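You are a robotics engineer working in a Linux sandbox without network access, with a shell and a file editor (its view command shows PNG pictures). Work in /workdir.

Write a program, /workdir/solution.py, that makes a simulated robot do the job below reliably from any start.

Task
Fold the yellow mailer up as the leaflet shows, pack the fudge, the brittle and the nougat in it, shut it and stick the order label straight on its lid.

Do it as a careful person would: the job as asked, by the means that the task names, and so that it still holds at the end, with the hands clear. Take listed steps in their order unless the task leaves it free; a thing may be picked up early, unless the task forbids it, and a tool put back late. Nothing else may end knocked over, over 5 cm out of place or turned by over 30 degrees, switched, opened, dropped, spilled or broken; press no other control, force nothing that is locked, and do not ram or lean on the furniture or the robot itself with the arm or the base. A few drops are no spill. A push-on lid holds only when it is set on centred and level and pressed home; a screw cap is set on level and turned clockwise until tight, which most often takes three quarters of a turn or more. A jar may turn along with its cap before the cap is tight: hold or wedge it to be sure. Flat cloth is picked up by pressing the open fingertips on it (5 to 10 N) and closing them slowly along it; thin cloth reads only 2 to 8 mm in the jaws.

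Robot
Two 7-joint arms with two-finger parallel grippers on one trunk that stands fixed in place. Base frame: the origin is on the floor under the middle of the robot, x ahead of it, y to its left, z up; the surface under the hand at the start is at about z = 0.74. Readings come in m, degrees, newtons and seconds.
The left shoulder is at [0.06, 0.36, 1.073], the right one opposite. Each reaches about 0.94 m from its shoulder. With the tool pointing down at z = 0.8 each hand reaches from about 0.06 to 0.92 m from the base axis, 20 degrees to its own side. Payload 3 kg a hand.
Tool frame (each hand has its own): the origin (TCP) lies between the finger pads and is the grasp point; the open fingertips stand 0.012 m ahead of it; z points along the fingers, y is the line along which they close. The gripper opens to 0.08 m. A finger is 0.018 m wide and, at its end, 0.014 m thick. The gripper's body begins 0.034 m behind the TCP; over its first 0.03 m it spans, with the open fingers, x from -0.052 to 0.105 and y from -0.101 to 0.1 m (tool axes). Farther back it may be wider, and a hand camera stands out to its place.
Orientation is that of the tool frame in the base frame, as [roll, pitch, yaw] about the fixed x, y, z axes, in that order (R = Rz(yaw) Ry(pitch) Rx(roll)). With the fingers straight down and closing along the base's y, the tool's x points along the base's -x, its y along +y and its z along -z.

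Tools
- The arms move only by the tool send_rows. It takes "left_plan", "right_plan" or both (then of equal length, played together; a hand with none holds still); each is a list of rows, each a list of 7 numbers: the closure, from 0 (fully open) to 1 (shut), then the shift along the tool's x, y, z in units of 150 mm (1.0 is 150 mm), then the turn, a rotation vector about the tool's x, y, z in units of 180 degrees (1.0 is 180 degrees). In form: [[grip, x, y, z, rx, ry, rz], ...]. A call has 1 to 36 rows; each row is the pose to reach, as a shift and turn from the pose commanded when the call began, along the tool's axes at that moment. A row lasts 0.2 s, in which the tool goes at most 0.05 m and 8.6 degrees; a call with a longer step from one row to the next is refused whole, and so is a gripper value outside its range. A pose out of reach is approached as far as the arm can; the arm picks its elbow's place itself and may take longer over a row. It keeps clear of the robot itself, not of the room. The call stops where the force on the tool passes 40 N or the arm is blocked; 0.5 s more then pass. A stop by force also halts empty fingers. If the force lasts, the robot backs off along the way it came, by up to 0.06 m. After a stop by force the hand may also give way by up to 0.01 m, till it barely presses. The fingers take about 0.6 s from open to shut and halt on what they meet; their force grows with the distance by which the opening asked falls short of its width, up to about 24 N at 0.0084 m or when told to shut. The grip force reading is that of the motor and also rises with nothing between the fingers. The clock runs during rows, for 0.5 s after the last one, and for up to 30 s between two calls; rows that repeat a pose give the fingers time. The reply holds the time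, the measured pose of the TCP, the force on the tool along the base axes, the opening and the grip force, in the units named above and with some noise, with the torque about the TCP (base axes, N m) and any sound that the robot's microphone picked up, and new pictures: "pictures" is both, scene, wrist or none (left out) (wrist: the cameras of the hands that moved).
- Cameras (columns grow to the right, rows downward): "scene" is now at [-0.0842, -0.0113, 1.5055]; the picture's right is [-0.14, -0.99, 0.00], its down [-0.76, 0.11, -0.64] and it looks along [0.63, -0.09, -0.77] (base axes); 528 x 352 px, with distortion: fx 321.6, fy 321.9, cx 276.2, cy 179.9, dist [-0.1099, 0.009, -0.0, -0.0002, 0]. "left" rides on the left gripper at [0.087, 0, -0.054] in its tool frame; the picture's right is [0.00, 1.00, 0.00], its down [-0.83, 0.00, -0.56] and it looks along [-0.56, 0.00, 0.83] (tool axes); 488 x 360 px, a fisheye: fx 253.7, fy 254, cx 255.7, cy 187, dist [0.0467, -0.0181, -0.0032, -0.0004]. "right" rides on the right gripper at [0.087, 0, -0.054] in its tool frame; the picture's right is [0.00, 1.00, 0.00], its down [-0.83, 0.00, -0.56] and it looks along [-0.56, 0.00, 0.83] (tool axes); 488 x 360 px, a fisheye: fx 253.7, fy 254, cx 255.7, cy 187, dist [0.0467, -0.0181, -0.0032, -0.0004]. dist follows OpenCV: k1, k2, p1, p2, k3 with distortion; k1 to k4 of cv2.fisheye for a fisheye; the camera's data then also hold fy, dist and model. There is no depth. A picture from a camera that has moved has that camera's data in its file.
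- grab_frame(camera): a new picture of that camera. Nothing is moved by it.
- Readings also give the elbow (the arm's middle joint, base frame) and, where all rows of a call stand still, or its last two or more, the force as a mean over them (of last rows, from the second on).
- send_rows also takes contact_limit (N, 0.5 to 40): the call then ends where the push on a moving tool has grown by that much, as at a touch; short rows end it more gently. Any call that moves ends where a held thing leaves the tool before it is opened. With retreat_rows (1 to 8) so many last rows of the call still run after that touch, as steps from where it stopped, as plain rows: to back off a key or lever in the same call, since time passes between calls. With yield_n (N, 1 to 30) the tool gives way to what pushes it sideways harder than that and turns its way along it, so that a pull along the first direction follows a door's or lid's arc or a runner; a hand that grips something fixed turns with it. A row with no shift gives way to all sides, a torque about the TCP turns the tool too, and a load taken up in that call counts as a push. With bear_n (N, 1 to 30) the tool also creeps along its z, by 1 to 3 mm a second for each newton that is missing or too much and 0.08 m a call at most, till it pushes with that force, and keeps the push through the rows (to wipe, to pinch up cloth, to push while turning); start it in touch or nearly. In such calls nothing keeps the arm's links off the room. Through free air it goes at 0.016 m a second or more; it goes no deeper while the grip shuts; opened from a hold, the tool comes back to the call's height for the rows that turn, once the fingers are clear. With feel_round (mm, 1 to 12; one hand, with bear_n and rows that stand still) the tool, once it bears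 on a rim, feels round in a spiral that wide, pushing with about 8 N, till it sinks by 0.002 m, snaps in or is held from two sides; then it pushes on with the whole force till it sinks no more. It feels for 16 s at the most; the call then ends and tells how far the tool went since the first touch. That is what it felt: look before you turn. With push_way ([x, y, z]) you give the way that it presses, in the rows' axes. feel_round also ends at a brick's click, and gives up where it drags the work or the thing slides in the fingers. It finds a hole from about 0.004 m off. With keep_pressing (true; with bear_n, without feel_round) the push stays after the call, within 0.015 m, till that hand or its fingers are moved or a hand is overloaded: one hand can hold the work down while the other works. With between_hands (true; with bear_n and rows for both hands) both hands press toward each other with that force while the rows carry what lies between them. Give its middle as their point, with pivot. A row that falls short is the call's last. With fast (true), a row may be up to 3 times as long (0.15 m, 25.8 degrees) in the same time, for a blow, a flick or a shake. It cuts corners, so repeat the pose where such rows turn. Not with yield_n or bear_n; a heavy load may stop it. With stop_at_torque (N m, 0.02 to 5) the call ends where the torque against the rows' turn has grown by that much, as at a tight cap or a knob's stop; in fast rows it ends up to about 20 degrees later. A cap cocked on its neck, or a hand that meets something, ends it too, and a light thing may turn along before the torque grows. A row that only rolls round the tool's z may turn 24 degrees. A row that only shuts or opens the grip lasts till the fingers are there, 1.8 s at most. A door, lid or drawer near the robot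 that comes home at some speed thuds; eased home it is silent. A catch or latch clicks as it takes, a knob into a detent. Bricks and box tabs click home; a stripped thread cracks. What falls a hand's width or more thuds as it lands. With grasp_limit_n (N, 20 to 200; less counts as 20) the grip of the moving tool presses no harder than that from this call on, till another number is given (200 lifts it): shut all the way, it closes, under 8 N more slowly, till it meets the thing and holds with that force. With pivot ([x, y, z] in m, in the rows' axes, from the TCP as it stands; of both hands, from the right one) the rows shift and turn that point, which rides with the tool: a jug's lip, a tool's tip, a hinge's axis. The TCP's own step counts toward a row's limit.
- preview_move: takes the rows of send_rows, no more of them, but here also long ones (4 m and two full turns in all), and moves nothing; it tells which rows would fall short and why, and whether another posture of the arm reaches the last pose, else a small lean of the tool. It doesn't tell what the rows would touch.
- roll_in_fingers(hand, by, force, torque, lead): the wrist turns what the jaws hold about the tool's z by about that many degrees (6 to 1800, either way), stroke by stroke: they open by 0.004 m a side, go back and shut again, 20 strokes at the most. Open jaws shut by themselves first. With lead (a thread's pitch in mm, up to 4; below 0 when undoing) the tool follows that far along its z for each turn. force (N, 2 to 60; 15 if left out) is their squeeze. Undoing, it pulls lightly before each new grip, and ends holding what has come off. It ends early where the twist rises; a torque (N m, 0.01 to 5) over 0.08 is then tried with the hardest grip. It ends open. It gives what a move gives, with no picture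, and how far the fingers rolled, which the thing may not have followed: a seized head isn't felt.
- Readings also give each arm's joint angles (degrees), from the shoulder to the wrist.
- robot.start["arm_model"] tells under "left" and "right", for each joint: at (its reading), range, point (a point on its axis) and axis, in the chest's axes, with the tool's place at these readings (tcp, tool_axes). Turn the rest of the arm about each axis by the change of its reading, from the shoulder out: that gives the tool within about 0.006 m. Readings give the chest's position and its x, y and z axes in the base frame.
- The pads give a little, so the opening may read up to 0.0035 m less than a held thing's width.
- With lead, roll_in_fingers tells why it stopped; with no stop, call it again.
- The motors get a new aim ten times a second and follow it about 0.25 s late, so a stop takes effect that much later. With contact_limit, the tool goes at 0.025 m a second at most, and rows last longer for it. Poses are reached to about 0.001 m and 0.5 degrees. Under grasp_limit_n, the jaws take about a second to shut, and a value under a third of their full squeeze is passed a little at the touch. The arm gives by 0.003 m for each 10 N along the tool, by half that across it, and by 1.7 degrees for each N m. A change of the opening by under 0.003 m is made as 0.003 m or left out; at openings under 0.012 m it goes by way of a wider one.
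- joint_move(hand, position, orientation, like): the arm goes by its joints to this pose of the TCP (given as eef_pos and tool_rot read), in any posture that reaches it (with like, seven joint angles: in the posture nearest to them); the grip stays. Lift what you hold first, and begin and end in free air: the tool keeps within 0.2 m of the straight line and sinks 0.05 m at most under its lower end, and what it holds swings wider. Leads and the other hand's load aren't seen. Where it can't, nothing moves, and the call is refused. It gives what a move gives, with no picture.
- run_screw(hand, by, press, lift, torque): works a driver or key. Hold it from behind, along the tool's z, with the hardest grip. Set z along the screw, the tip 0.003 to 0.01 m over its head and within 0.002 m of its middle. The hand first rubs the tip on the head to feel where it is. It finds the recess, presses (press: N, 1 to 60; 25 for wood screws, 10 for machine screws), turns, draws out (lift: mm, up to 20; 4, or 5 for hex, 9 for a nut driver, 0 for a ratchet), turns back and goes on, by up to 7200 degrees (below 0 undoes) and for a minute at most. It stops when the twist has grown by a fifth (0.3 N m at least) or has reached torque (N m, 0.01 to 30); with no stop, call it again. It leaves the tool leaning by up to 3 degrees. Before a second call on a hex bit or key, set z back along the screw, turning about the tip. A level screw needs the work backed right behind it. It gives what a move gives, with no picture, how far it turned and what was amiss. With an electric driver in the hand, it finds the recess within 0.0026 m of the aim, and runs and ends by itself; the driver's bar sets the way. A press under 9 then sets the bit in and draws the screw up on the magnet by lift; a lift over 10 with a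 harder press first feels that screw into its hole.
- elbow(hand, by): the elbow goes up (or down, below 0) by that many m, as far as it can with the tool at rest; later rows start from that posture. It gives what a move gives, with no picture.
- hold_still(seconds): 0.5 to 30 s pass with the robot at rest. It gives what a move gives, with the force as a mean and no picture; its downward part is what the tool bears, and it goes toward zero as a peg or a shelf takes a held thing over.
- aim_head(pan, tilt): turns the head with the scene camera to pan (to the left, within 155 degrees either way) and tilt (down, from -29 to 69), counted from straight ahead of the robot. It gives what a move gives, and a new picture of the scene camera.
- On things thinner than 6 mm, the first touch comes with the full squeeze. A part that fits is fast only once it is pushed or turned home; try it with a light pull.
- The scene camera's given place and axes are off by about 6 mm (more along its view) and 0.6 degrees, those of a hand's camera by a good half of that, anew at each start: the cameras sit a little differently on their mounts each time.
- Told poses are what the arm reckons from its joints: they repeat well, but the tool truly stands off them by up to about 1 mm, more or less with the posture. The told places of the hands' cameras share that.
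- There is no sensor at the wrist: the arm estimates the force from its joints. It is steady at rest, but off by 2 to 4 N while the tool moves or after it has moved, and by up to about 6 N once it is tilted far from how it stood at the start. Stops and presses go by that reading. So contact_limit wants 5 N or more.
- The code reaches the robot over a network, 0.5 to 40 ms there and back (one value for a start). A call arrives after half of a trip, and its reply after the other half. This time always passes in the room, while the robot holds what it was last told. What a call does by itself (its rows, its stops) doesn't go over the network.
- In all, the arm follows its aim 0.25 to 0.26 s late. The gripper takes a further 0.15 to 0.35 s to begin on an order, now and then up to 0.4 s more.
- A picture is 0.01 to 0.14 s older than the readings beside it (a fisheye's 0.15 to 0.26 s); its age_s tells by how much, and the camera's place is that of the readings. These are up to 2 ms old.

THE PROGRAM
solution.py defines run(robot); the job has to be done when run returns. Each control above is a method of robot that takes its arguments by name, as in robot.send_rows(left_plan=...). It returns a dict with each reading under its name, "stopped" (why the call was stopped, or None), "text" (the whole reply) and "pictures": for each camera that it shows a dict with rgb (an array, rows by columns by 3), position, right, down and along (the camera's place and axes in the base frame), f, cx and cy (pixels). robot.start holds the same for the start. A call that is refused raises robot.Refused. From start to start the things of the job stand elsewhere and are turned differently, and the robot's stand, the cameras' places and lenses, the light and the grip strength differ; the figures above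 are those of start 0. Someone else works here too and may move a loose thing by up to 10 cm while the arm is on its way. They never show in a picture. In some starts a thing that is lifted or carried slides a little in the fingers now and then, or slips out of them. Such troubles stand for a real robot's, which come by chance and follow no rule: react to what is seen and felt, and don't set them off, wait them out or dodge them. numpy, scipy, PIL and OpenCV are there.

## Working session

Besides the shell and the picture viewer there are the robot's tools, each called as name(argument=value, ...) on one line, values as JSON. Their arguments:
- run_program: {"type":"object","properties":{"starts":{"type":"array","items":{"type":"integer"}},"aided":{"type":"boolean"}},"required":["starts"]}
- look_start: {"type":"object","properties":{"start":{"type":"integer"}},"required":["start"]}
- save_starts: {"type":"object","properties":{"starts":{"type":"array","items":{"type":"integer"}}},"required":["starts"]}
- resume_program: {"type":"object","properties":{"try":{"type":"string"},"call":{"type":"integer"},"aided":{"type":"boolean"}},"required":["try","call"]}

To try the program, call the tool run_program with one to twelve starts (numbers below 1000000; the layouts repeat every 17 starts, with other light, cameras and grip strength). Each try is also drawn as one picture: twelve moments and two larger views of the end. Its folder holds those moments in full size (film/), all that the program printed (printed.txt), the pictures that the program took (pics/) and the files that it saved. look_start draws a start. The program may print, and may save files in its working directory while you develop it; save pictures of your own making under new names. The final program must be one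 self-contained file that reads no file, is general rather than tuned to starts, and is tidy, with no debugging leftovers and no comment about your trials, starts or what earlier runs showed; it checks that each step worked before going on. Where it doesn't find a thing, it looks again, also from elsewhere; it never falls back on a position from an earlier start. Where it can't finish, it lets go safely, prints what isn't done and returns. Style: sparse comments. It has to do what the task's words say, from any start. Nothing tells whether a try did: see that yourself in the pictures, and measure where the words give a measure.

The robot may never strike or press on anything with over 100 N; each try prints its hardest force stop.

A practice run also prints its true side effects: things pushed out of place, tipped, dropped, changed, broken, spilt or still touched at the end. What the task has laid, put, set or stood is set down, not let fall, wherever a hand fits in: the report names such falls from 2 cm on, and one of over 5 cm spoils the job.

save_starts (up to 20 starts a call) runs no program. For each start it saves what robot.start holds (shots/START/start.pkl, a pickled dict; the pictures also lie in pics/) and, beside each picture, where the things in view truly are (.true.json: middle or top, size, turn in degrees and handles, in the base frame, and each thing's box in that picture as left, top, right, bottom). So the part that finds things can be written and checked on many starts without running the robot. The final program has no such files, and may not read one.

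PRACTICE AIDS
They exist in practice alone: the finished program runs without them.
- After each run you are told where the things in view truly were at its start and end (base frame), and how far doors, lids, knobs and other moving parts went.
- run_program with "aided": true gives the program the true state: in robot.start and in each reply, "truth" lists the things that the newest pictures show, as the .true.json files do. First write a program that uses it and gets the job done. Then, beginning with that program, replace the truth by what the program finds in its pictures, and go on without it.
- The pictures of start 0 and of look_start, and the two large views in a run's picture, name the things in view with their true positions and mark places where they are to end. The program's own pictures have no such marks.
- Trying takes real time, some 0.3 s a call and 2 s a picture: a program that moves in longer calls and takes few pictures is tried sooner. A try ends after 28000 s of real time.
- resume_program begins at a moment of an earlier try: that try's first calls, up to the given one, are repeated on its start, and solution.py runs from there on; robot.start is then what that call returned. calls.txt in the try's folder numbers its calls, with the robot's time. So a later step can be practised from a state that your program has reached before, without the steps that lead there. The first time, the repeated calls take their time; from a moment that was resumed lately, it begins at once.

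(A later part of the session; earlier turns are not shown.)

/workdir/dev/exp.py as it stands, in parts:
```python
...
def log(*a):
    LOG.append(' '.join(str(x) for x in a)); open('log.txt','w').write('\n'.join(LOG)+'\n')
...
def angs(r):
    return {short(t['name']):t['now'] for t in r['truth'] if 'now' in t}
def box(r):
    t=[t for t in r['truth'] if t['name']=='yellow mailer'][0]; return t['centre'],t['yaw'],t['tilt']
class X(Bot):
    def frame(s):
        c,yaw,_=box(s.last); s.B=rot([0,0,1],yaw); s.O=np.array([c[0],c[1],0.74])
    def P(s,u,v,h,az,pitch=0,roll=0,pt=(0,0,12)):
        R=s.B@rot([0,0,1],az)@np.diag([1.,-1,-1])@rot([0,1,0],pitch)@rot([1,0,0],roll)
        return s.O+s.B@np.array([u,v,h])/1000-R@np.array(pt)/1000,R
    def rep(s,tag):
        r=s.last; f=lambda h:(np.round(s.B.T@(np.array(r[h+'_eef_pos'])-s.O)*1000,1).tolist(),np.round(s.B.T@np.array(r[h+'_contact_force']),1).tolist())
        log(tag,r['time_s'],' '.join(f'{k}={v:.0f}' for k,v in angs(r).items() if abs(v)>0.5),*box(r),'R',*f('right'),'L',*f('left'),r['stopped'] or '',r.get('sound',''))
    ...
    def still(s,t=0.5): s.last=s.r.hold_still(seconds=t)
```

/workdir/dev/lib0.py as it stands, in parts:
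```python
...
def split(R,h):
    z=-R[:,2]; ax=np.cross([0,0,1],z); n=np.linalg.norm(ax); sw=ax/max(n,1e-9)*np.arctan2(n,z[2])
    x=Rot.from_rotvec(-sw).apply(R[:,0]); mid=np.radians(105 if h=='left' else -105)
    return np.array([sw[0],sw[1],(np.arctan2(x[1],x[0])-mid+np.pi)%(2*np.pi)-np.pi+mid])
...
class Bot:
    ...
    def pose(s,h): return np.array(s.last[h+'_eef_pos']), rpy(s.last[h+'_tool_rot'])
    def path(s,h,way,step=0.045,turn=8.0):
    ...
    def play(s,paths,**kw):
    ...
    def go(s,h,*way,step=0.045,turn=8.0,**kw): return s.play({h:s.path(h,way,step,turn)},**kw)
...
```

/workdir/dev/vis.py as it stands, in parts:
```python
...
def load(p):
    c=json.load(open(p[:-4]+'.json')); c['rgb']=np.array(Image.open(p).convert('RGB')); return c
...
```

```bash
cd /workdir; cat dev/e9.py; cat dev/vis.py; ls v
```

```text
def run(robot):
    b=X(robot); b.frame(); P=b.P; rep=b.rep
    yaw=box(b.last)[1]
    # local frame: the panel lies toward -v, hinge at v=-H
    side=yaw==-76
    if not side: H,L,lp,ls,pin,sco,m=59,58.5,55,-60,'right','left',1
    else:
        H,L,lp,ls,pin,sco,m=157,62.5,-38,40,'left','right',-1; b.B=b.B@rot([0,0,1],90)
    def ori(az,lean,up):
        R=b.B@rot([0,1,0],lean*m)@rot([1,0,0],up)@rot([0,0,1],az+(90-90*m))@np.diag([1.,-1,-1]); return R
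    def T(u,v,h,R,pt): # pt given along local u, v, and tool z
        s=np.sign((b.B.T@R)[1,1]); sx=np.sign((b.B.T@R)[0,0])*m
        return b.O+b.B@np.array([u,v,h])/1000-R@np.array([sx*pt[0],s*pt[1],pt[2]])/1000,R
    def Q(d,h,up,pt): return T(lp,-H-d,h,ori(0,0,-up),pt)
    W=L+12; g=1-W/80; Bi=(0,-W/2,12); Ao=(0,W/2+14,12)
    lean=-15 if not side else -22
    def S(v,h,a=38): return T(ls,v,h,ori(180,lean,a),(-9,-40,12))
    H2=59 if not side else 98
    hold=lambda h:T(lp,-H2+22,h,ori(0,12,0),(9,-40,12))
    e=-H-L
    if yaw==-86:
        ls=-40; lp=45
        def S(v,h,a=38): return T(ls,v,h,ori(180,lean if a else 0,a),(-9 if a else 0,-40,12))
        hold=lambda h:T(lp,-H2+22,h,ori(0,24,0),(9,-40,12))
        def S2(v,h,a): return T(ls,v,h,ori(180,0,a),(0,-40,12))
        b.play({pin:b.path(pin,[hold(100)]),sco:b.path(sco,[S2(e-20,150,4)])})
        b.go(pin,hold(10),hold(3),pictures='wrist'); b.press(pin,25); rep('hold')
        b.go(sco,S2(e-5,20,4),S2(e-5,5,4),S2(e-5,0.3,4),S2(e-2,0.3,4),S2(e,0.3,4)); rep('pre')
        a0=0
        for a1 in (0,4,10,20,32,45,60):
            am=np.radians((a0+a1)/2); p,R=b.cmd[sco]
            way=list(map(float,R.T@b.B@[0,np.cos(am),-np.sin(am)]))
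            d=lambda a:b.B@np.array([0,-np.cos(np.radians(a)),np.sin(np.radians(a))])*0.0585
            b.go(sco,*[(p+d(a)-d(a0),R) for a in np.linspace(a0,a1,6)[1:]],bear_n=8,push_way=way); b.cmd[sco]=b.pose(sco); rep('arc%d'%a1)
            a0=a1
            if a1>=10 and angs(b.last)['fw']<3: return
        b.go(sco,S2(e-15,60,4),step=0.005); rep('off')
        b.go(sco,S(e-20,9.6),S(e+6,9.6))
    else:
        b.play({pin:b.path(pin,[(*Q(L+5,100,-4,Bi),g)]),sco:b.path(sco,[S(-H-L-30,150)])})
        b.go(pin,Q(L+5,20,-4,Bi),Q(L+5,5,-4,Bi),pictures='wrist')
        b.go(pin,Q(L+5,1.0,-4,Bi),Q(L+2,1.0,-4,Bi),Q(L-0.5,1.0,-4,Bi)); rep('edge')
        b.go(pin,Q(L-0.5,-2,-2.5,Bi),Q(L-0.5,-6,-1.5,Bi)); rep('press')
        b.go(pin,(None,None,g+3.3/80)); rep('squeeze'); log(b.last[pin+'_finger_gap'],b.last[pin+'_grip_force'],b.last[pin+'_ft_torque'])
        for k,ups in enumerate(((0,1,2),(3,4,5),(6,7.5,9),(11,12.5,14))):
            b.go(pin,*[(*Q(-26.5,-5.5,up,Ao),g+3.3/80) for up in ups]); rep('up%d'%ups[-1]); log(b.last[pin+'_finger_gap'],b.last[pin+'_grip_force'],b.last[pin+'_ft_torque'])
        if max(angs(b.last).values())<5: return
        b.go(sco,S(e-20,60),S(e-20,9.6),S(e+1,9.6),S(e+6,9.6),S(e+8,13)); rep('scoop')
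        b.go(pin,(None,None,g-3/80)); rep('open')
        b.go(pin,Q(-26.5,60,14,Ao)); rep('off')
        b.go(pin,(*hold(60),0.0),hold(10),hold(3),hold(-3)); rep('hold')
    def arc(a,r=42): return S(-H2-r*np.cos(np.radians(a))-1.5*np.sin(np.radians(a)),1.5+r*np.sin(np.radians(a))-1.5*np.cos(np.radians(a)),float(np.clip(80-a,0.01,38)))
    if not side:
        b.go(sco,S(e+14,20),step=0.005); rep('30')
        b.go(sco,S(e+6,10),step=0.005); rep('off')
        for a in (60,90,115,140):
            b.go(sco,S(e+14,20),*[arc(x) for x in range(45,a,15)],arc(a),step=0.02); rep('push%d'%a)
            b.go(sco,*[arc(x) for x in range(a-20,30,-20)],S(e+6,10),step=0.02); rep('off')
    else:
        b.go(sco,S(e+20,25),S(e+40,40),step=0.005); rep('a')
        b.go(sco,S(e+70,40),step=0.005); rep('b')
        b.go(sco,arc(60),step=0.005); rep('c')
        b.go(sco,arc(75),arc(90),step=0.005); rep('d')
        b.go(sco,arc(60),S(e+70,30),S(e+30,12),S(e+8,10),step=0.01); rep('off')
    b.still(3); rep('wait')
import numpy as np, cv2, json
from PIL import Image
def load(p):
    c=json.load(open(p[:-4]+'.json')); c['rgb']=np.array(Image.open(p).convert('RGB')); return c
def project(c,P):
    d=np.asarray(P,float)-np.array(c['position']); x=d@np.array(c['right']); y=d@np.array(c['down']); z=d@np.array(c['along']); k=c['dist']
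    if c['model']=='fisheye':
        r=np.hypot(x,y)+1e-12; t=np.arctan2(r,z); td=t*(1+k[0]*t**2+k[1]*t**4+k[2]*t**6+k[3]*t**8)
        u,v=x/r*td,y/r*td; bad=t>1.25
    else:
        a,b=x/z,y/z; r2=a*a+b*b; s=1+k[0]*r2+k[1]*r2**2+k[4]*r2**3
        u=a*s+2*k[2]*a*b+k[3]*(r2+2*a*a); v=b*s+k[2]*(r2+2*b*b)+2*k[3]*a*b; bad=(z<=0)|(r2>2)
    return np.stack([np.where(bad,-99,c['f']*u+c['cx']),np.where(bad,-99,c['fy']*v+c['cy'])],-1)
def rect(c,o,yaw,ur,vr,z,res):
    a=np.radians(yaw); U=np.array([np.cos(a),np.sin(a),0]); V=np.array([-np.sin(a),np.cos(a),0])
    u=np.arange(ur[0],ur[1],res); v=np.arange(vr[1],vr[0],-res)
    P=np.array([o[0],o[1],z])+u[None,:,None]*U+v[:,None,None]*V
    q=project(c,P).astype(np.float32)
    return cv2.remap(c['rgb'],q[...,0],q[...,1],cv2.INTER_CUBIC)
def grid(im,ur,vr,res,st=0.02):
    im=im.copy(); ov=im.copy()
    for u in np.arange(np.ceil(ur[0]/st)*st,ur[1],st):
        x=int(round((u-ur[0])/res)); cv2.line(ov,(x,0),(x,im.shape[0]),(255,255,255),1); cv2.putText(im,f'{u*1000:.0f}',(x-10,12),0,0.4,(255,255,255)); cv2.putText(ov,f'{u*1000:.0f}',(x-10,12),0,0.4,(255,255,255))
    for v in np.arange(np.ceil(vr[0]/st)*st,vr[1],st):
        y=int(round((vr[1]-v)/res)); cv2.line(ov,(0,y),(im.shape[1],y),(255,255,255),1); cv2.putText(im,f'{v*1000:.0f}',(0,y),0,0.4,(255,255,255)); cv2.putText(ov,f'{v*1000:.0f}',(0,y),0,0.4,(255,255,255))
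    return cv2.addWeighted(im,0.75,ov,0.25,0)
a.png
all.png
b.png
left.png
right.png
scene.png
```

View /workdir/start0/pics/000_scene.png

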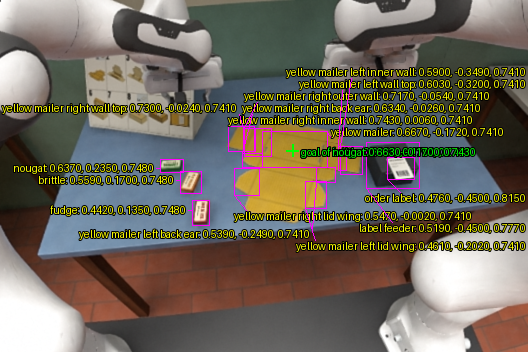

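```bash
cd /workdir; ls runs/003_start13 runs/003_start13/pics runs/012_start14; cat runs/012_start14/log.txt; cat runs/012_start6/log.txt; cat runs/012_start2/log.txt; cat shots/0/pics/000_scene.true.json | head -c 5000
```

```text
runs/003_start13:
calls.txt
film
film.png
pics
printed.txt
solution.py

runs/003_start13/pics:
000_left.json
000_left.png
000_right.json
000_right.png
000_scene.json
000_scene.png
001_left.json
001_left.png
002_left.json
002_left.png
003_left.json
003_left.png
004_left.json
004_left.png
006_left.json
006_left.png
007_left.json
007_left.png
008_left.json
008_left.png
011_right.json
011_right.png
012_right.json
012_right.png
013_right.json
013_right.png
014_right.json
014_right.png
016_scene.json
016_scene.png

runs/012_start14:
calls.txt
film
film.png
log.txt
pics
printed.txt
solution.py
edge 5.8  [0.534, 0.005, 0.742] -74.0 0 R [55.4, -83.4, 15.7] [-0.3, -1.8, 2.5] L [-60.2, -123.6, 185.4] [-3.8, -3.4, -0.7]  
press 6.8  [0.535, 0.005, 0.741] -74.0 0 R [55.2, -81.9, 14.1] [1.6, -4.5, 17.4] L [-60.4, -124.0, 185.6] [-3.4, -3.1, -1.0]  
squeeze 8.1  [0.535, 0.005, 0.741] -74.0 0 R [55.1, -81.8, 14.1] [1.8, -6.4, 19.1] L [-60.2, -124.0, 185.6] [-3.1, -3.1, -1.2]  
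0.0699 7.5 [-0.07, 0.04, 0.0]
up2 8.9  [0.537, 0.006, 0.742] -74.0 0 R [55.1, -81.5, 14.6] [-1.8, -0.3, 1.5] L [-60.2, -123.6, 185.4] [-1.7, -3.3, -0.8] stopped in row 2 (right hand): the force on the tool passed its limit at 40 N (the readings are from after the stop); the commanded pose is now the measured one 
0.0673 0.0 [0.07, -0.15, 0.06]
up5 10.4  [0.538, 0.006, 0.741] -74.0 0 R [54.2, -78.6, 17.4] [1.0, -2.8, 16.2] L [-60.3, -123.9, 185.5] [-0.8, -0.4, -1.1]  
0.0665 0.2 [0.17, -0.62, 0.0]
up9 11.9  [0.538, 0.006, 0.741] -74.0 0 R [54.1, -77.2, 20.1] [0.5, -3.2, 14.1] L [-60.3, -123.9, 185.5] [-0.9, -1.6, -1.8]  
0.0665 0.1 [0.15, -0.71, 0.0]
up14 13.1  [0.538, 0.006, 0.741] -74.0 0 R [54.3, -75.5, 23.6] [-0.1, -3.9, 15.1] L [-60.2, -123.9, 185.6] [-0.6, -1.9, -2.1]  
0.0661 0.1 [0.21, -0.62, -0.02]
edge 7.1  [0.479, -0.021, 0.741] -76.0 0 R [-3.9, -175.7, 230.7] [-0.5, 0.1, 0.5] L [25.0, -32.7, 61.3] [-0.2, -0.1, -0.5]  
press 8.0  [0.479, -0.021, 0.741] -76.0 0 R [-3.9, -175.7, 230.7] [-0.5, 0.1, 0.5] L [24.6, -32.4, 52.3] [0.6, -1.6, -0.4]  
squeeze 9.2  [0.479, -0.021, 0.741] -76.0 0 R [-3.9, -175.6, 230.7] [-0.4, 0.2, 0.5] L [24.6, -32.4, 52.3] [0.7, -1.1, -0.5]  
0.071 0.1 [0.22, 0.23, -0.02]
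up2 10.3  [0.479, -0.021, 0.741] -76.0 0 R [-3.9, -175.6, 230.7] [-0.5, 0.1, 0.3] L [25.7, -31.7, 53.6] [-0.4, -1.5, -1.1]  
0.071 0.0 [0.24, 0.15, -0.18]
up5 11.4  [0.479, -0.021, 0.741] -76.0 0 R [-3.8, -175.7, 230.6] [-0.5, -0.1, 0.3] L [24.6, -30.8, 56.2] [0.6, -0.9, -1.2]  
0.071 0.1 [0.1, 0.18, -0.28]
up9 12.5  [0.479, -0.021, 0.741] -76.0 0 R [-4.0, -175.5, 230.8] [-0.6, -0.0, 0.6] L [25.2, -28.8, 59.4] [0.7, 0.2, -0.4]  
0.071 0.0 [0.09, 0.17, -0.17]
up14 13.7  [0.479, -0.021, 0.741] -76.0 0 R [-3.9, -175.7, 230.6] [-0.7, -0.2, 0.4] L [25.4, -27.5, 63.6] [0.6, -1.5, 0.5]  
0.071 0.0 [0.15, 0.25, -0.16]
hold 6.7  [0.526, -0.197, 0.741] -86.0 0 R [64.5, -37.6, 32.1] [-0.5, -0.5, -0.8] L [-76.6, -82.3, 183.7] [-1.4, -0.7, -0.6]  
pre 8.6  [0.526, -0.197, 0.741] -86.0 0 R [65.2, -38.7, 21.2] [-2.2, -2.0, 9.2] L [-78.2, -64.2, 34.1] [-1.6, -0.4, -0.7]  
arc0 10.1  [0.526, -0.197, 0.741] -86.0 0 R [65.2, -38.7, 21.2] [-2.0, -2.1, 9.8] L [-81.1, -48.2, 33.8] [-0.4, -0.2, -0.8]  
arc4 11.6  [0.526, -0.197, 0.741] -86.0 0 R [65.2, -38.7, 21.2] [-2.0, -1.9, 9.3] L [-81.1, -32.3, 37.1] [-0.3, 0.3, -0.7]  
arc10 13.2  [0.526, -0.197, 0.741] -86.0 0 R [65.2, -38.7, 21.2] [-1.8, -2.4, 9.9] L [-81.2, -18.1, 42.2] [-0.0, -1.6, -0.2]  
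{"time_s": 0.0, "things": [{"name": "yellow mailer", "centre": [0.667, -0.172, 0.741], "size": [0.196, 0.118, 0.003], "yaw": 67.0, "tilt": 0, "foot_top_z": [0.74, 0.743], "box": [262, 131, 327, 167]}, {"name": "fudge", "centre": [0.442, 0.135, 0.748], "size": [0.074, 0.04, 0.017], "yaw": 175.0, "tilt": 0, "foot_top_z": [0.74, 0.757], "box": [192, 200, 209, 225]}, {"name": "yellow mailer inside", "top": [0.663, -0.17, 0.743], "size": [0.152, 0.091], "yaw": 67.0}, {"name": "brittle", "centre": [0.559, 0.17, 0.748], "size": [0.07, 0.04, 0.017], "yaw": 162.0, "tilt": 0, "foot_top_z": [0.74, 0.757], "box": [180, 171, 201, 193]}, {"name": "nougat", "centre": [0.637, 0.235, 0.748], "size": [0.066, 0.04, 0.017], "yaw": 87.0, "tilt": 0, "foot_top_z": [0.74, 0.757], "box": [160, 159, 183, 172]}, {"name": "order label", "centre": [0.476, -0.45, 0.815], "size": [0.056, 0.08, 0.0], "yaw": -90.0, "tilt": 0, "foot_top_z": [0.815, 0.816], "box": [387, 157, 414, 179]}, {"name": "yellow mailer right inner wall", "centre": [0.743, 0.006, 0.741], "handles": [[0.751, 0.025, 0.741]], "moves": "turns", "axis": [0.92, -0.39, 0.0], "pivot": [0.731, -0.021, 0.741], "now": 0.0, "shut_open": [90.0, 0.0], "box": [228, 126, 254, 151]}, {"name": "yellow mailer right back ear", "centre": [0.634, -0.026, 0.741], "handles": [[0.646, -0.009, 0.741]], "moves": "turns", "axis": [0.92, -0.39, 0.0], "pivot": [0.622, -0.049, 0.741], "now": 0.0, "shut_open": [90.0, 0.0], "box": [242, 153, 262, 167]}, {"name": "yellow mailer right lid wing", "centre": [0.547, -0.002, 0.741], "handles": [[0.544, 0.021, 0.741]], "moves": "turns", "axis": [0.92, -0.39, 0.0], "pivot": [0.541, -0.023, 0.741], "now": 0.0, "shut_open": [90.0, 0.0], "box": [234, 168, 259, 195]}, {"name": "yellow mailer right wall top", "centre": [0.73,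 -0.024, 0.741], "moves": "turns", "axis": [0.92, -0.39, 0.0], "pivot": [0.729, -0.027, 0.741], "now": 0.0, "shut_open": [90.0, 0.0], "box": [243, 128, 255, 151]}, {"name": "yellow mailer right outer wall", "centre": [0.717, -0.054, 0.741], "moves": "turns", "axis": [0.92, -0.39, 0.0], "pivot": [0.705, -0.081, 0.741], "now": -0.0, "shut_open": [90.0, 0.0], "box": [244, 128, 271, 156]}, {"name": "label feeder", "centre": [0.519, -0.45, 0.777], "size": [0.12, 0.118, 0.075], "yaw": -90.0, "tilt": 0, "foot_top_z": [0.74, 0.815], "box": [366, 142, 419, 188]}, {"name": "yellow mailer left back ear", "centre": [0.539, -0.249, 0.741], "handles": [[0.534, -0.269, 0.741]], "moves": "turns", "axis": [-0.92, 0.39, 0.0], "pivot": [0.547, -0.224, 0.741], "now": 0.0, "shut_open": [90.0, 0.0], "box": [316, 167, 335, 182]}, {"name": "yellow mailer left lid wing", "centre": [0.461, -0.202, 0.741], "handles": [[0.442, -0.216, 0.741]], "moves": "turns", "axis": [-0.92, 0.39, 0.0], "pivot": [0.472, -0.183, 0.741], "now": 0.0, "shut_open": [90.0, 0.0], "box": [305, 181, 326, 208]}, {"name": "yellow mailer left wall top", "centre": [0.603, -0.32, 0.741], "moves": "turns", "axis": [-0.92, 0.39, 0.0], "pivot": [0.604, -0.316, 0.741], "now": 0.0, "shut_open": [90.0, 0.0], "box": [338, 146, 346, 170]}, {"name": "yellow mailer left inner wall", "centre": [0.59, -0.349, 0.741], "handles": [[0.582, -0.369, 0.741]], "moves": "turns", "axis": [-0.92, 0.39, 0.0], "pivot": [0.602, -0.323, 0.741], "now": 0.0, "shut_open": [90.0, 0.0], "box": [340, 146, 362, 174]}]}
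```

```bash
cd /workdir; python -c "
from PIL import Image
import glob
fs=sorted(glob.glob('runs/003_start13/pics/0[01]*_*.png'))
print(fs)
ims=[Image.open(f).convert('RGB') for f in fs if not f.split('/')[-1].startswith('000')]
W=Image.new('RGB',(488*4,360*3))
for i,im in enumerate(ims[:12]): W.paste(im,((i%4)*488,(i//4)*360))
W.save('v/a.png')
"
```

```text
['runs/003_start13/pics/000_left.png', 'runs/003_start13/pics/000_right.png', 'runs/003_start13/pics/000_scene.png', 'runs/003_start13/pics/001_left.png', 'runs/003_start13/pics/002_left.png', 'runs/003_start13/pics/003_left.png', 'runs/003_start13/pics/004_left.png', 'runs/003_start13/pics/006_left.png', 'runs/003_start13/pics/007_left.png', 'runs/003_start13/pics/008_left.png', 'runs/003_start13/pics/011_right.png', 'runs/003_start13/pics/012_right.png', 'runs/003_start13/pics/013_right.png', 'runs/003_start13/pics/014_right.png', 'runs/003_start13/pics/016_scene.png']
```

View /workdir/v/a.png

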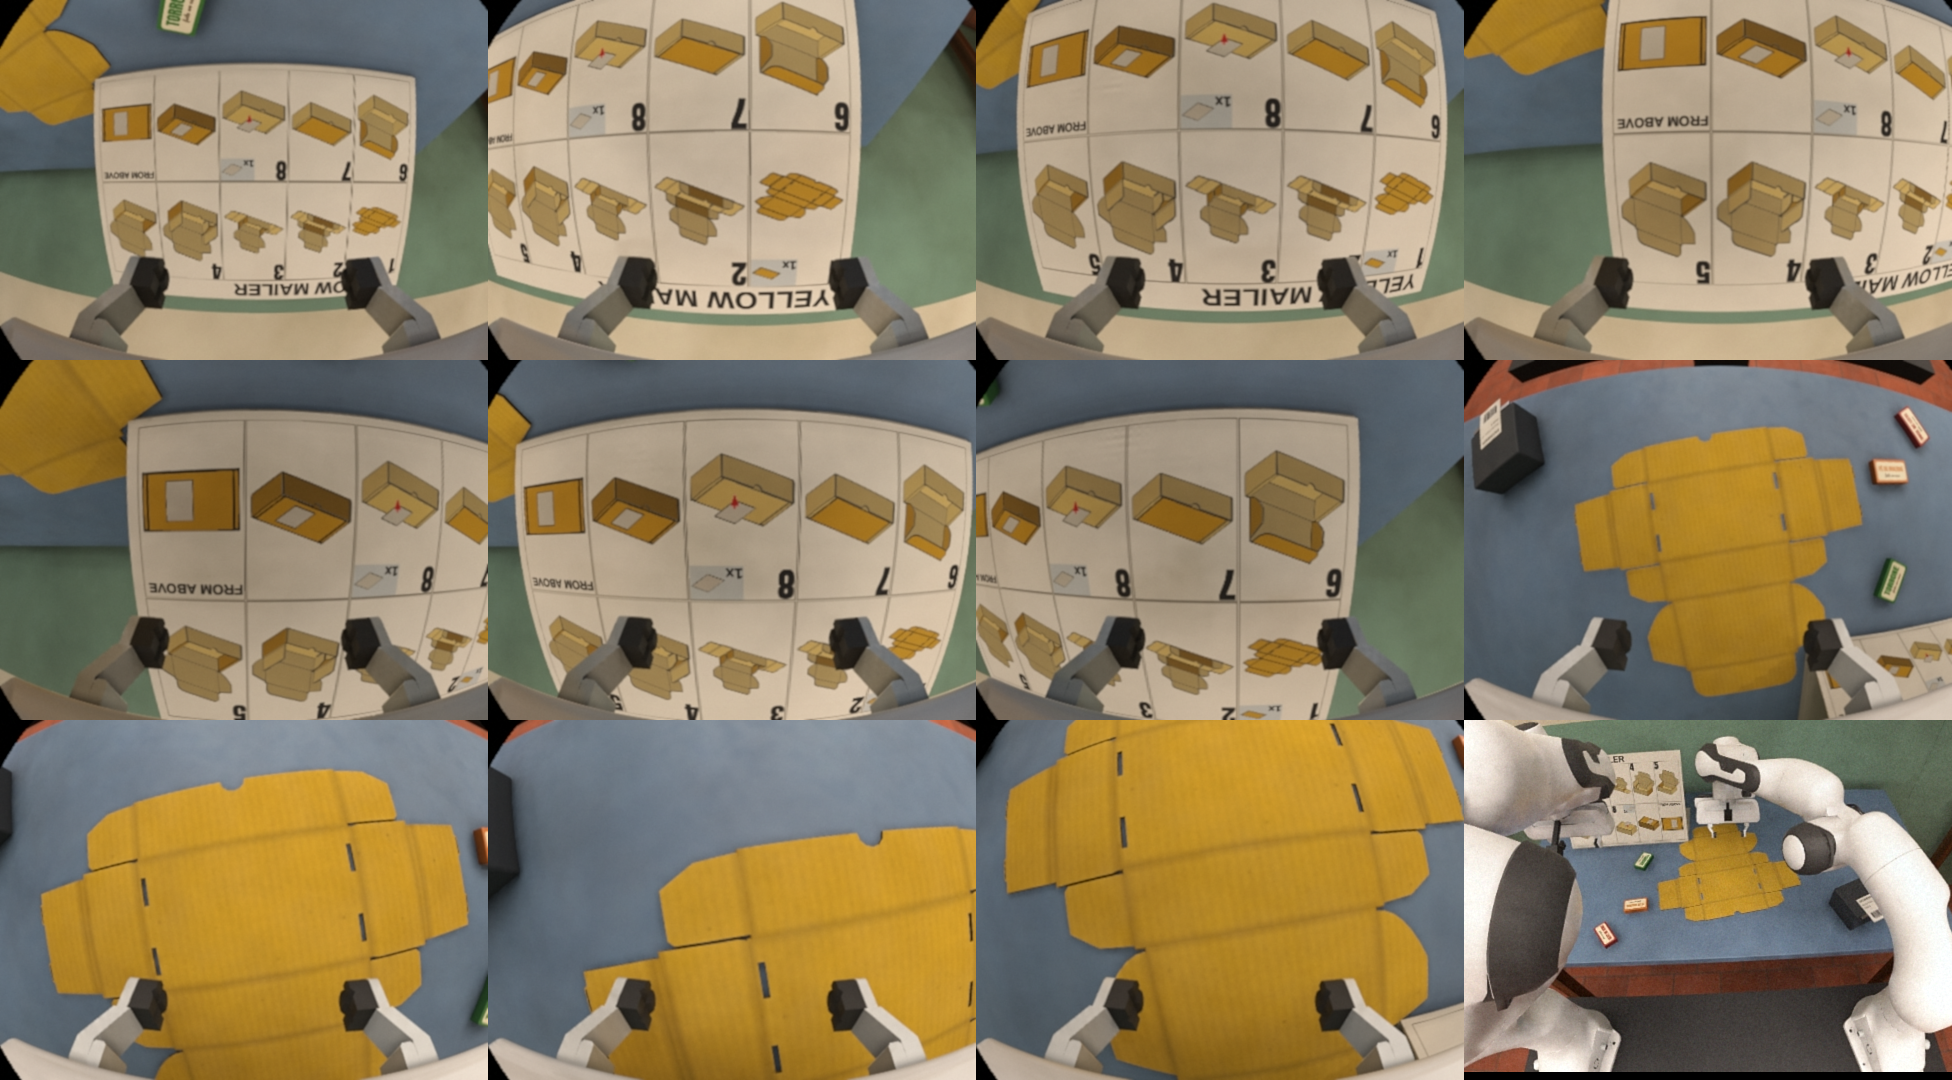

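```bash
cd /workdir; python -c "
import pickle,json,numpy as np
s=pickle.load(open('shots/0/start.pkl','rb'))
print(s.keys())
print(json.dumps(s['arm_model']))
for i in range(17):
    T={}
    for c in ('scene','left','right'):
        for t in json.load(open(f'shots/{i}/pics/000_{c}.true.json'))['things']: T[t['name']]=t
    print(i,*[f\"{n[:6]}({T[n]['centre'][0]:.2f},{T[n]['centre'][1]:.2f},{T[n]['yaw']:.0f})\" for n in ('yellow mailer','fudge','brittle','nougat','label feeder','leaflet') if n in T])
print(set(T))
"; tail -20 runs/012_start14/calls.txt
```

```text
dict_keys(['stopped', 'text', 'time_s', 'left_eef_pos', 'left_tool_rot', 'left_contact_force', 'left_ft_torque', 'left_finger_gap', 'left_grip_force', 'left_joint angles', 'left_elbow', 'right_eef_pos', 'right_tool_rot', 'right_contact_force', 'right_ft_torque', 'right_finger_gap', 'right_grip_force', 'right_joint angles', 'right_elbow', 'chest position', 'chest axes', 'head pan, tilt', 'pictures', 'arm_model'])
{"left": {"at": [18.62, 19.77, 2.6, 104.59, -1.07, 55.65, 21.7], "range": [[-164.0, 164.0], [-99.0, 99.0], [-164.0, 164.0], [6.0, 174.0], [-164.0, 164.0], [-33.0, 179.0], [-209.0, 119.0]], "point": [[0.06, 0.36, 0.0], [0.06, 0.36, 0.0], [0.1613, 0.3259, 0.2974], [0.2336, 0.2976, 0.2695], [0.5721, 0.1648, 0.121], [0.5721, 0.1648, 0.121], [0.6539, 0.1323, 0.014]], "axis": [[0.0, 0.0, -1.0], [0.3193, 0.9477, 0.0], [-0.3205, 0.108, -0.9411], [0.3594, 0.9331, -0.0153], [-0.7674, 0.3048, 0.5641], [0.3692, 0.9294, 0.0], [-0.0002, 0.0, 1.0]], "slides": [false, false, false, false, false, false, false], "tcp": [0.6539, 0.1323, -0.086], "tool_axes": [[-1.0, -0.0006, -0.0002], [-0.0006, 1.0, 0.0], [0.0002, 0.0, -1.0]]}, "right": {"at": [3.8, -18.15, 4.8, 136.42, 1.69, 61.67, 7.53], "range": [[-164.0, 164.0], [-99.0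, 99.0], [-164.0, 164.0], [6.0, 174.0], [-164.0, 164.0], [-33.0, 179.0], [-209.0, 119.0]], "point": [[0.06, -0.36, 0.0], [0.06, -0.36, 0.0], [-0.0382, -0.3665, 0.3003], [0.0393, -0.3545, 0.3259], [0.4128, -0.3025, 0.2163], [0.4128, -0.3025, 0.2163], [0.5001, -0.2909, 0.1093]], "axis": [[0.0, 0.0, 1.0], [-0.0662, 0.9978, 0.0], [-0.3108, -0.0206, 0.9503], [-0.1453, 0.989, -0.0261], [0.8726, 0.1157, -0.4745], [-0.1315, 0.9913, -0.0001], [0.0002, -0.0001, -1.0]], "slides": [false, false, false, false, false, false, false], "tcp": [0.5001, -0.2909, 0.0093], "tool_axes": [[-1.0, -0.0004, -0.0002], [-0.0004, 1.0, -0.0001], [0.0002, -0.0001, -1.0]]}}
0 yellow(0.67,-0.17,67) fudge(0.44,0.14,175) brittl(0.56,0.17,162) nougat(0.64,0.23,87) label (0.52,-0.45,-90)
1 yellow(0.45,0.04,-98) fudge(0.52,0.36,-118) brittl(0.66,0.25,-119) nougat(0.37,0.33,128)
2 yellow(0.53,-0.20,-86) fudge(0.40,0.11,-161) brittl(0.56,0.18,29) nougat(0.71,0.14,-116)
3 yellow(0.60,0.03,-128) fudge(0.52,0.27,133) brittl(0.75,0.38,63) nougat(0.67,0.33,104) label (0.54,-0.34,-89)
4 yellow(0.57,0.11,-108) fudge(0.72,0.42,169) brittl(0.42,0.30,-116) nougat(0.56,0.40,142) label (0.74,-0.25,-107)
5 yellow(0.55,-0.05,-121) fudge(0.47,0.28,129) brittl(0.67,0.24,178) nougat(0.72,0.14,-38) label (0.62,-0.36,-67)
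6 yellow(0.48,-0.02,-76) fudge(0.64,0.37,168) brittl(0.42,0.39,137) nougat(0.69,0.22,-11)
7 yellow(0.57,-0.17,21) fudge(0.64,0.29,57) brittl(0.53,0.25,-60) nougat(0.49,0.14,41) label (0.67,-0.49,-111)
8 yellow(0.56,0.11,174) fudge(0.41,0.29,172) brittl(0.41,0.40,-26) nougat(0.60,0.37,-37)
9 yellow(0.63,-0.00,-172) fudge(0.50,0.24,129) brittl(0.66,0.32,-70) nougat(0.50,0.39,102)
10 yellow(0.60,-0.12,-116) fudge(0.74,0.16,-169) brittl(0.52,0.16,145) nougat(0.53,0.26,105) label (0.69,-0.42,-65)
11 yellow(0.60,-0.12,56) fudge(0.45,0.30,-141) brittl(0.79,0.31,82) nougat(0.70,0.18,159) label (0.69,-0.36,-55)
12 yellow(0.67,-0.11,29) fudge(0.41,0.31,67) brittl(0.59,0.26,-151) nougat(0.72,0.17,-19) label (0.72,-0.38,-57)
13 yellow(0.51,-0.01,-80) fudge(0.34,0.35,-143) brittl(0.44,0.28,96) nougat(0.62,0.28,159) leafle(0.80,0.34,-89)
14 yellow(0.53,0.01,-74) fudge(0.68,0.34,5) brittl(0.58,0.24,-4) nougat(0.49,0.31,-106)
15 yellow(0.51,-0.10,21) fudge(0.41,0.27,-147) brittl(0.65,0.19,-97) nougat(0.67,0.10,-178) label (0.63,-0.43,-99)
16 yellow(0.53,-0.07,-32) fudge(0.61,0.24,21) brittl(0.72,0.24,122) nougat(0.49,0.34,-16) label (0.66,-0.33,-86)
{'yellow mailer right wall top', 'yellow mailer front wall', 'yellow mailer inside', 'yellow mailer right front ear', 'label feeder', 'yellow mailer left back ear', 'fudge', 'brittle', 'yellow mailer left lid wing', 'yellow mailer back wall', 'yellow mailer', 'order label', 'yellow mailer right inner wall', 'nougat', 'yellow mailer right outer wall', 'yellow mailer right back ear'}
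1 3.5 s send_rows
2 4.7 s send_rows
3 5.8 s send_rows
4 6.8 s send_rows
5 8.1 s send_rows
6 8.9 s send_rows
7 10.4 s send_rows
8 11.9 s send_rows
9 13.1 s send_rows
```

```bash
cd /workdir; cat >> dev/exp.py <<'EOF'
    def pv(s,tag='',**T):
        a={}
        for h,W in T.items():
            p0,R0=s.cmd[h]
            a[h+'_plan']=[[float(s.grip[h])]+list(map(float,R0.T@(p-p0)/0.15))+list(map(float,Rot.from_matrix(R0.T@R).as_rotvec()/np.pi)) for p,R in W]
        r=s.r.preview_move(**a)
        log('PV',tag,r['text'].replace('\n',' | ')[:700]); return r
    def bear(s,h,way,n,d,**kw):
        R=s.cmd[h][1]
        s.go(h,*way,bear_n=n,push_way=list(map(float,R.T@s.B@np.array(d,float))),**kw); s.cmd[h]=s.pose(h)
EOF
cat > dev/e10.py <<'EOF'
def run(robot):
    b=X(robot); b.frame(); P=b.P; rep=b.rep
    yaw=box(b.last)[1]
    if yaw==-76:
        # right side wall: right hand lifts, camera outward (+u); left holds
        b.play({'left':b.path('left',[(*P(40,0,100,180),0.0)]),'right':b.path('right',[(*P(250,0,100,0),1.0)])}); rep('over')
        for u in (200,180,160,140,120,100):
            b.pv(u,right=[P(u,0,100,0)])
        b.go('left',P(45,0,10,180),P(45,0,3,180),P(45,0,-3,180)); rep('hold')
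        b.go('right',P(240,0,10,0),P(234,0,0.5,0),P(232,0,0.5,0)); rep('pre')
        b.bear('right',[(None,)]*5,6,(-1,0,0)); rep('bear')
        for k in range(5):
            p,R=b.cmd['right']
            b.bear('right',[(p+[0,0,0.001*i],R) for i in range(1,5)],6,(-1,0,0)); rep('lift%d'%k)
            if angs(b.last).get('riw',0)>20: break
        b.go('right',(None,),pictures='both')
        p,R=b.cmd['right']; u=(b.B.T@(p-b.O))[0]*1000
        for uu in np.arange(u-10,120,-15):
            b.go('right',P(uu,0,25,0),step=0.005); rep('in')
        b.go('right',(None,),pictures='both')
        for uu in (140,160,180,200,240):
            b.go('right',P(uu,0,25,0),step=0.01); rep('out')
        b.still(5); rep('wait')
    else:
        # front wall: left holds at u=-70, right lifts at u=+85
        b.play({'left':b.path('left',[(*P(-70,0,100,180),0.0)]),'right':b.path('right',[(*P(85,-140,100,0),1.0)])}); rep('over')
        for u in (70,60,50,40,30,20):
            b.pv(u,right=[P(u,-140,100,0)])
        b.go('left',P(-70,0,10,180),P(-70,0,3,180),P(-70,0,-3,180)); rep('hold')
        b.go('right',P(80,-140,10,0),P(80,-134,0.5,0),P(80,-132.5,0.5,0)); rep('pre')
        b.bear('right',[(None,)]*5,6,(0,1,0)); rep('bear')
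        for k in range(5):
            p,R=b.cmd['right']
            b.bear('right',[(p+[0,0,0.001*i],R) for i in range(1,5)],6,(0,1,0)); rep('lift%d'%k)
            if angs(b.last).get('fw',0)>20: break
        b.go('right',(None,),pictures='both')
        p,R=b.cmd['right']; v=(b.B.T@(p-b.O))[1]*1000
        for vv in np.arange(v+10,-95,10):
            b.go('right',P(80,vv,20,0),step=0.005); rep('in')
        b.go('right',(None,),pictures='both')
        for vv in (-110,-120,-140):
            b.go('right',P(80,vv,20,0),step=0.01); rep('out')
        b.still(5); rep('wait')
EOF
cat dev/lib0.py dev/exp.py dev/e10.py > solution.py
```

```text
(no output)
```

run_program(starts=[6,14], aided=true)

```text
start 6: the program ran to its end; ended at 34 s after 29 calls; force stops 0; side effects: sw box is still touched; picture: runs/013_start6/film.png
truly, at the start (base frame, m): yellow mailer middle [0.479, -0.021, 0.741], turned -76.0 degrees; fudge middle [0.636, 0.371, 0.748], turned 168.0 degrees; yellow mailer inside top [0.483, -0.02, 0.743], turned -76.0 degrees; brittle middle [0.42, 0.389, 0.748], turned 137.0 degrees; nougat middle [0.687, 0.223, 0.748], turned -11.0 degrees; order label middle [0.699, -0.276, 0.815], turned -83.0 degrees; yellow mailer right outer wall middle [0.51, -0.145, 0.741], turned to -0.0 degrees (shut 90.0, open 0.0); yellow mailer right wall top middle [0.518, -0.177, 0.741], turned to 0.0 degrees (shut 90.0, open 0.0); yellow mailer right back ear middle [0.593, -0.117, 0.741], turned to 0.0 degrees (shut 90.0, open 0.0); yellow mailer right inner wall middle [0.526, -0.209, 0.741], turned to 0.0 degrees (shut 90.0, open 0.0); yellow mailer right front ear middle [0.424, -0.16, 0.741], turned to -0.0 degrees (shut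 90.0, open 0.0); yellow mailer back wall middle [0.565, 0.0, 0.741], turned to -0.0 degrees (shut 90.0, open 0.0); yellow mailer front wall middle [0.394, -0.043, 0.741], turned to 0.0 degrees (shut 90.0, open 0.0); yellow mailer right lid wing middle [0.677, -0.084, 0.741], turned to 0.0 degrees (shut 90.0, open 0.0); yellow mailer lid middle [0.649, 0.022, 0.741], turned to -0.0 degrees (shut 90.0, open 0.0); yellow mailer left outer wall middle [0.448, 0.103, 0.741], turned to -0.0 degrees (shut 90.0, open 0.0)
truly, at the end (base frame, m): yellow mailer middle [0.48, -0.021, 0.741], turned -76.0 degrees; fudge middle [0.636, 0.371, 0.748], turned 168.0 degrees; yellow mailer inside top [0.484, -0.02, 0.743], turned -76.0 degrees; brittle middle [0.42, 0.389, 0.748], turned 137.0 degrees; nougat middle [0.687, 0.223, 0.748], turned -11.0 degrees; order label middle [0.699, -0.276, 0.815], turned -83.0 degrees; yellow mailer right inner wall middle [0.527, -0.208, 0.743], turned to 1.2 degrees (shut 90.0, open 0.0); yellow mailer right outer wall middle [0.511, -0.145, 0.742], turned to 0.3 degrees (shut 90.0, open 0.0); yellow mailer right wall top middle [0.519, -0.177, 0.742], turned to 1.2 degrees (shut 90.0, open 0.0); yellow mailer back wall middle [0.566, 0.001, 0.741], turned to 0.0 degrees (shut 90.0, open 0.0); yellow mailer front wall middle [0.394, -0.042, 0.742], turned to 0.0 degrees (shut 90.0, open 0.0); yellow mailer right back ear middle [0.594, -0.117, 0.742], turned to 0.0 degrees (shut 90.0, open 0.0); yellow mailer right front ear middle [0.425, -0.16, 0.742], turned to 0.0 degrees (shut 90.0, open 0.0); yellow mailer left outer wall middle [0.449, 0.103, 0.742], turned to 0.0 degrees (shut 90.0, open 0.0); yellow mailer lid middle [0.65, 0.022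, 0.741], turned to -0.0 degrees (shut 90.0, open 0.0); yellow mailer right lid wing middle [0.678, -0.083, 0.742], turned to 0.0 degrees (shut 90.0, open 0.0)
truly, parts that move: yellow mailer right outer wall turns from 90 (shut) to 0 (open) degrees: -0 at the start, -0 to 1.5 on the way, 0.3 at the end; yellow mailer right wall top turns from 90 (shut) to 0 (open) degrees: 0 at the start, 0 to 1.3 on the way, 1.2 at the end; yellow mailer right back ear turns from 90 (shut) to 0 (open) degrees: 0 at the start, 0 to 0 on the way, 0 at the end; yellow mailer right inner wall turns from 90 (shut) to 0 (open) degrees: 0 at the start, 0 to 1.2 on the way, 1.2 at the end; yellow mailer right front ear turns from 90 (shut) to 0 (open) degrees: -0 at the start, -0 to -0 on the way, 0 at the end; yellow mailer back wall turns from 90 (shut) to 0 (open) degrees: -0 at the start, -0 to -0 on the way, 0 at the end; yellow mailer front wall turns from 90 (shut) to 0 (open) degrees: 0 at the start, 0 to 0 on the way, 0 at the end; yellow mailer right lid wing turns from 90 (shut) to 0 (open) degrees: 0 at the start, 0 to 0 on the way, 0 at the end

start 14: the program ran to its end; ended at 25 s after 21 calls; force stops 1, the hardest at 40 N; side effects: sw box is still touched; picture: runs/013_start14/film.png
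truly, at the start (base frame, m): yellow mailer middle [0.534, 0.005, 0.741], turned -74.0 degrees; fudge middle [0.683, 0.345, 0.748], turned 5.0 degrees; yellow mailer inside top [0.538, 0.006, 0.743], turned -74.0 degrees; brittle middle [0.585, 0.244, 0.748], turned -4.0 degrees; nougat middle [0.494, 0.308, 0.748], turned -106.0 degrees; order label middle [0.578, -0.385, 0.815], turned -61.0 degrees; yellow mailer right front ear middle [0.483, -0.136, 0.741], turned to -0.0 degrees (shut 90.0, open 0.0); yellow mailer right outer wall middle [0.569, -0.118, 0.741], turned to -0.0 degrees (shut 90.0, open 0.0); yellow mailer right wall top middle [0.578, -0.15, 0.741], turned to 0.0 degrees (shut 90.0, open 0.0); yellow mailer right inner wall middle [0.587, -0.181, 0.741], turned to 0.0 degrees (shut 90.0, open 0.0); yellow mailer left inner wall middle [0.481, 0.191, 0.741], turned to 0.0 degrees (shut 90.0, open 0.0); yellow mailer left back ear middle [0.585, 0.145, 0.741], turned to 0.0 degrees (shut 90.0, open 0.0); yellow mailer left wall top middle [0.49, 0.159, 0.741], turned to 0.0 degrees (shut 90.0, open 0.0); yellow mailer front wall middle [0.449, -0.019, 0.741], turned to 0.0 degrees (shut 90.0, open 0.0); yellow mailer right back ear middle [0.651, -0.088, 0.741], turned to 0.0 degrees (shut 90.0, open 0.0); yellow mailer left lid wing middle [0.674, 0.158, 0.741], turned to 0.0 degrees (shut 90.0, open 0.0)
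truly, at the end (base frame, m): yellow mailer middle [0.545, 0.01, 0.741], turned -72.0 degrees; fudge middle [0.683, 0.345, 0.748], turned 5.0 degrees; yellow mailer inside top [0.549, 0.012, 0.743], turned -72.0 degrees; brittle middle [0.585, 0.244, 0.748], turned -4.0 degrees; nougat middle [0.494, 0.308, 0.748], turned -106.0 degrees; order label middle [0.578, -0.385, 0.815], turned -61.0 degrees; yellow mailer left outer wall middle [0.507, 0.133, 0.742], turned to 0.0 degrees (shut 90.0, open 0.0); yellow mailer right front ear middle [0.499, -0.131, 0.742], turned to 0.0 degrees (shut 90.0, open 0.0); yellow mailer left wall top middle [0.497, 0.164, 0.742], turned to -0.0 degrees (shut 90.0, open 0.0); yellow mailer left front ear middle [0.426, 0.1, 0.742], turned to 0.0 degrees (shut 90.0, open 0.0); yellow mailer front wall middle [0.461, -0.016, 0.742], turned to 0.5 degrees (shut 90.0, open 0.0); yellow mailer left back ear middle [0.592, 0.152, 0.742], turned to 0.0 degrees (shut 90.0, open 0.0); yellow mailer back wall middle [0.63, 0.037, 0.741], turned to -0.0 degrees (shut 90.0, open 0.0); yellow mailer left inner wall middle [0.487, 0.195, 0.742], turned to -0.0 degrees (shut 90.0, open 0.0); yellow mailer right outer wall middle [0.584, -0.112, 0.742], turned to 0.0 degrees (shut 90.0, open 0.0); yellow mailer right wall top middle [0.594, -0.143, 0.742], turned to -0.0 degrees (shut 90.0, open 0.0)
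truly, parts that move: yellow mailer right front ear turns from 90 (shut) to 0 (open) degrees: -0 at the start, -0 to -0 on the way, 0 at the end; yellow mailer right outer wall turns from 90 (shut) to 0 (open) degrees: -0 at the start, -0 to -0 on the way, 0 at the end; yellow mailer right wall top turns from 90 (shut) to 0 (open) degrees: 0 at the start, 0 to 0 on the way, -0 at the end; yellow mailer right inner wall turns from 90 (shut) to 0 (open) degrees: 0 at the start, 0 to 0 on the way, 0 at the end; yellow mailer left inner wall turns from 90 (shut) to 0 (open) degrees: 0 at the start, 0 to 0 on the way, -0 at the end; yellow mailer left back ear turns from 90 (shut) to 0 (open) degrees: 0 at the start, 0 to 0 on the way, 0 at the end; yellow mailer left wall top turns from 90 (shut) to 0 (open) degrees: 0 at the start, 0 to 0 on the way, -0 at the end; yellow mailer front wall turns from 90 (shut) to 0 (open) degrees: 0 at the start, 0 to 0.5 on the way, 0.5 at the end
```

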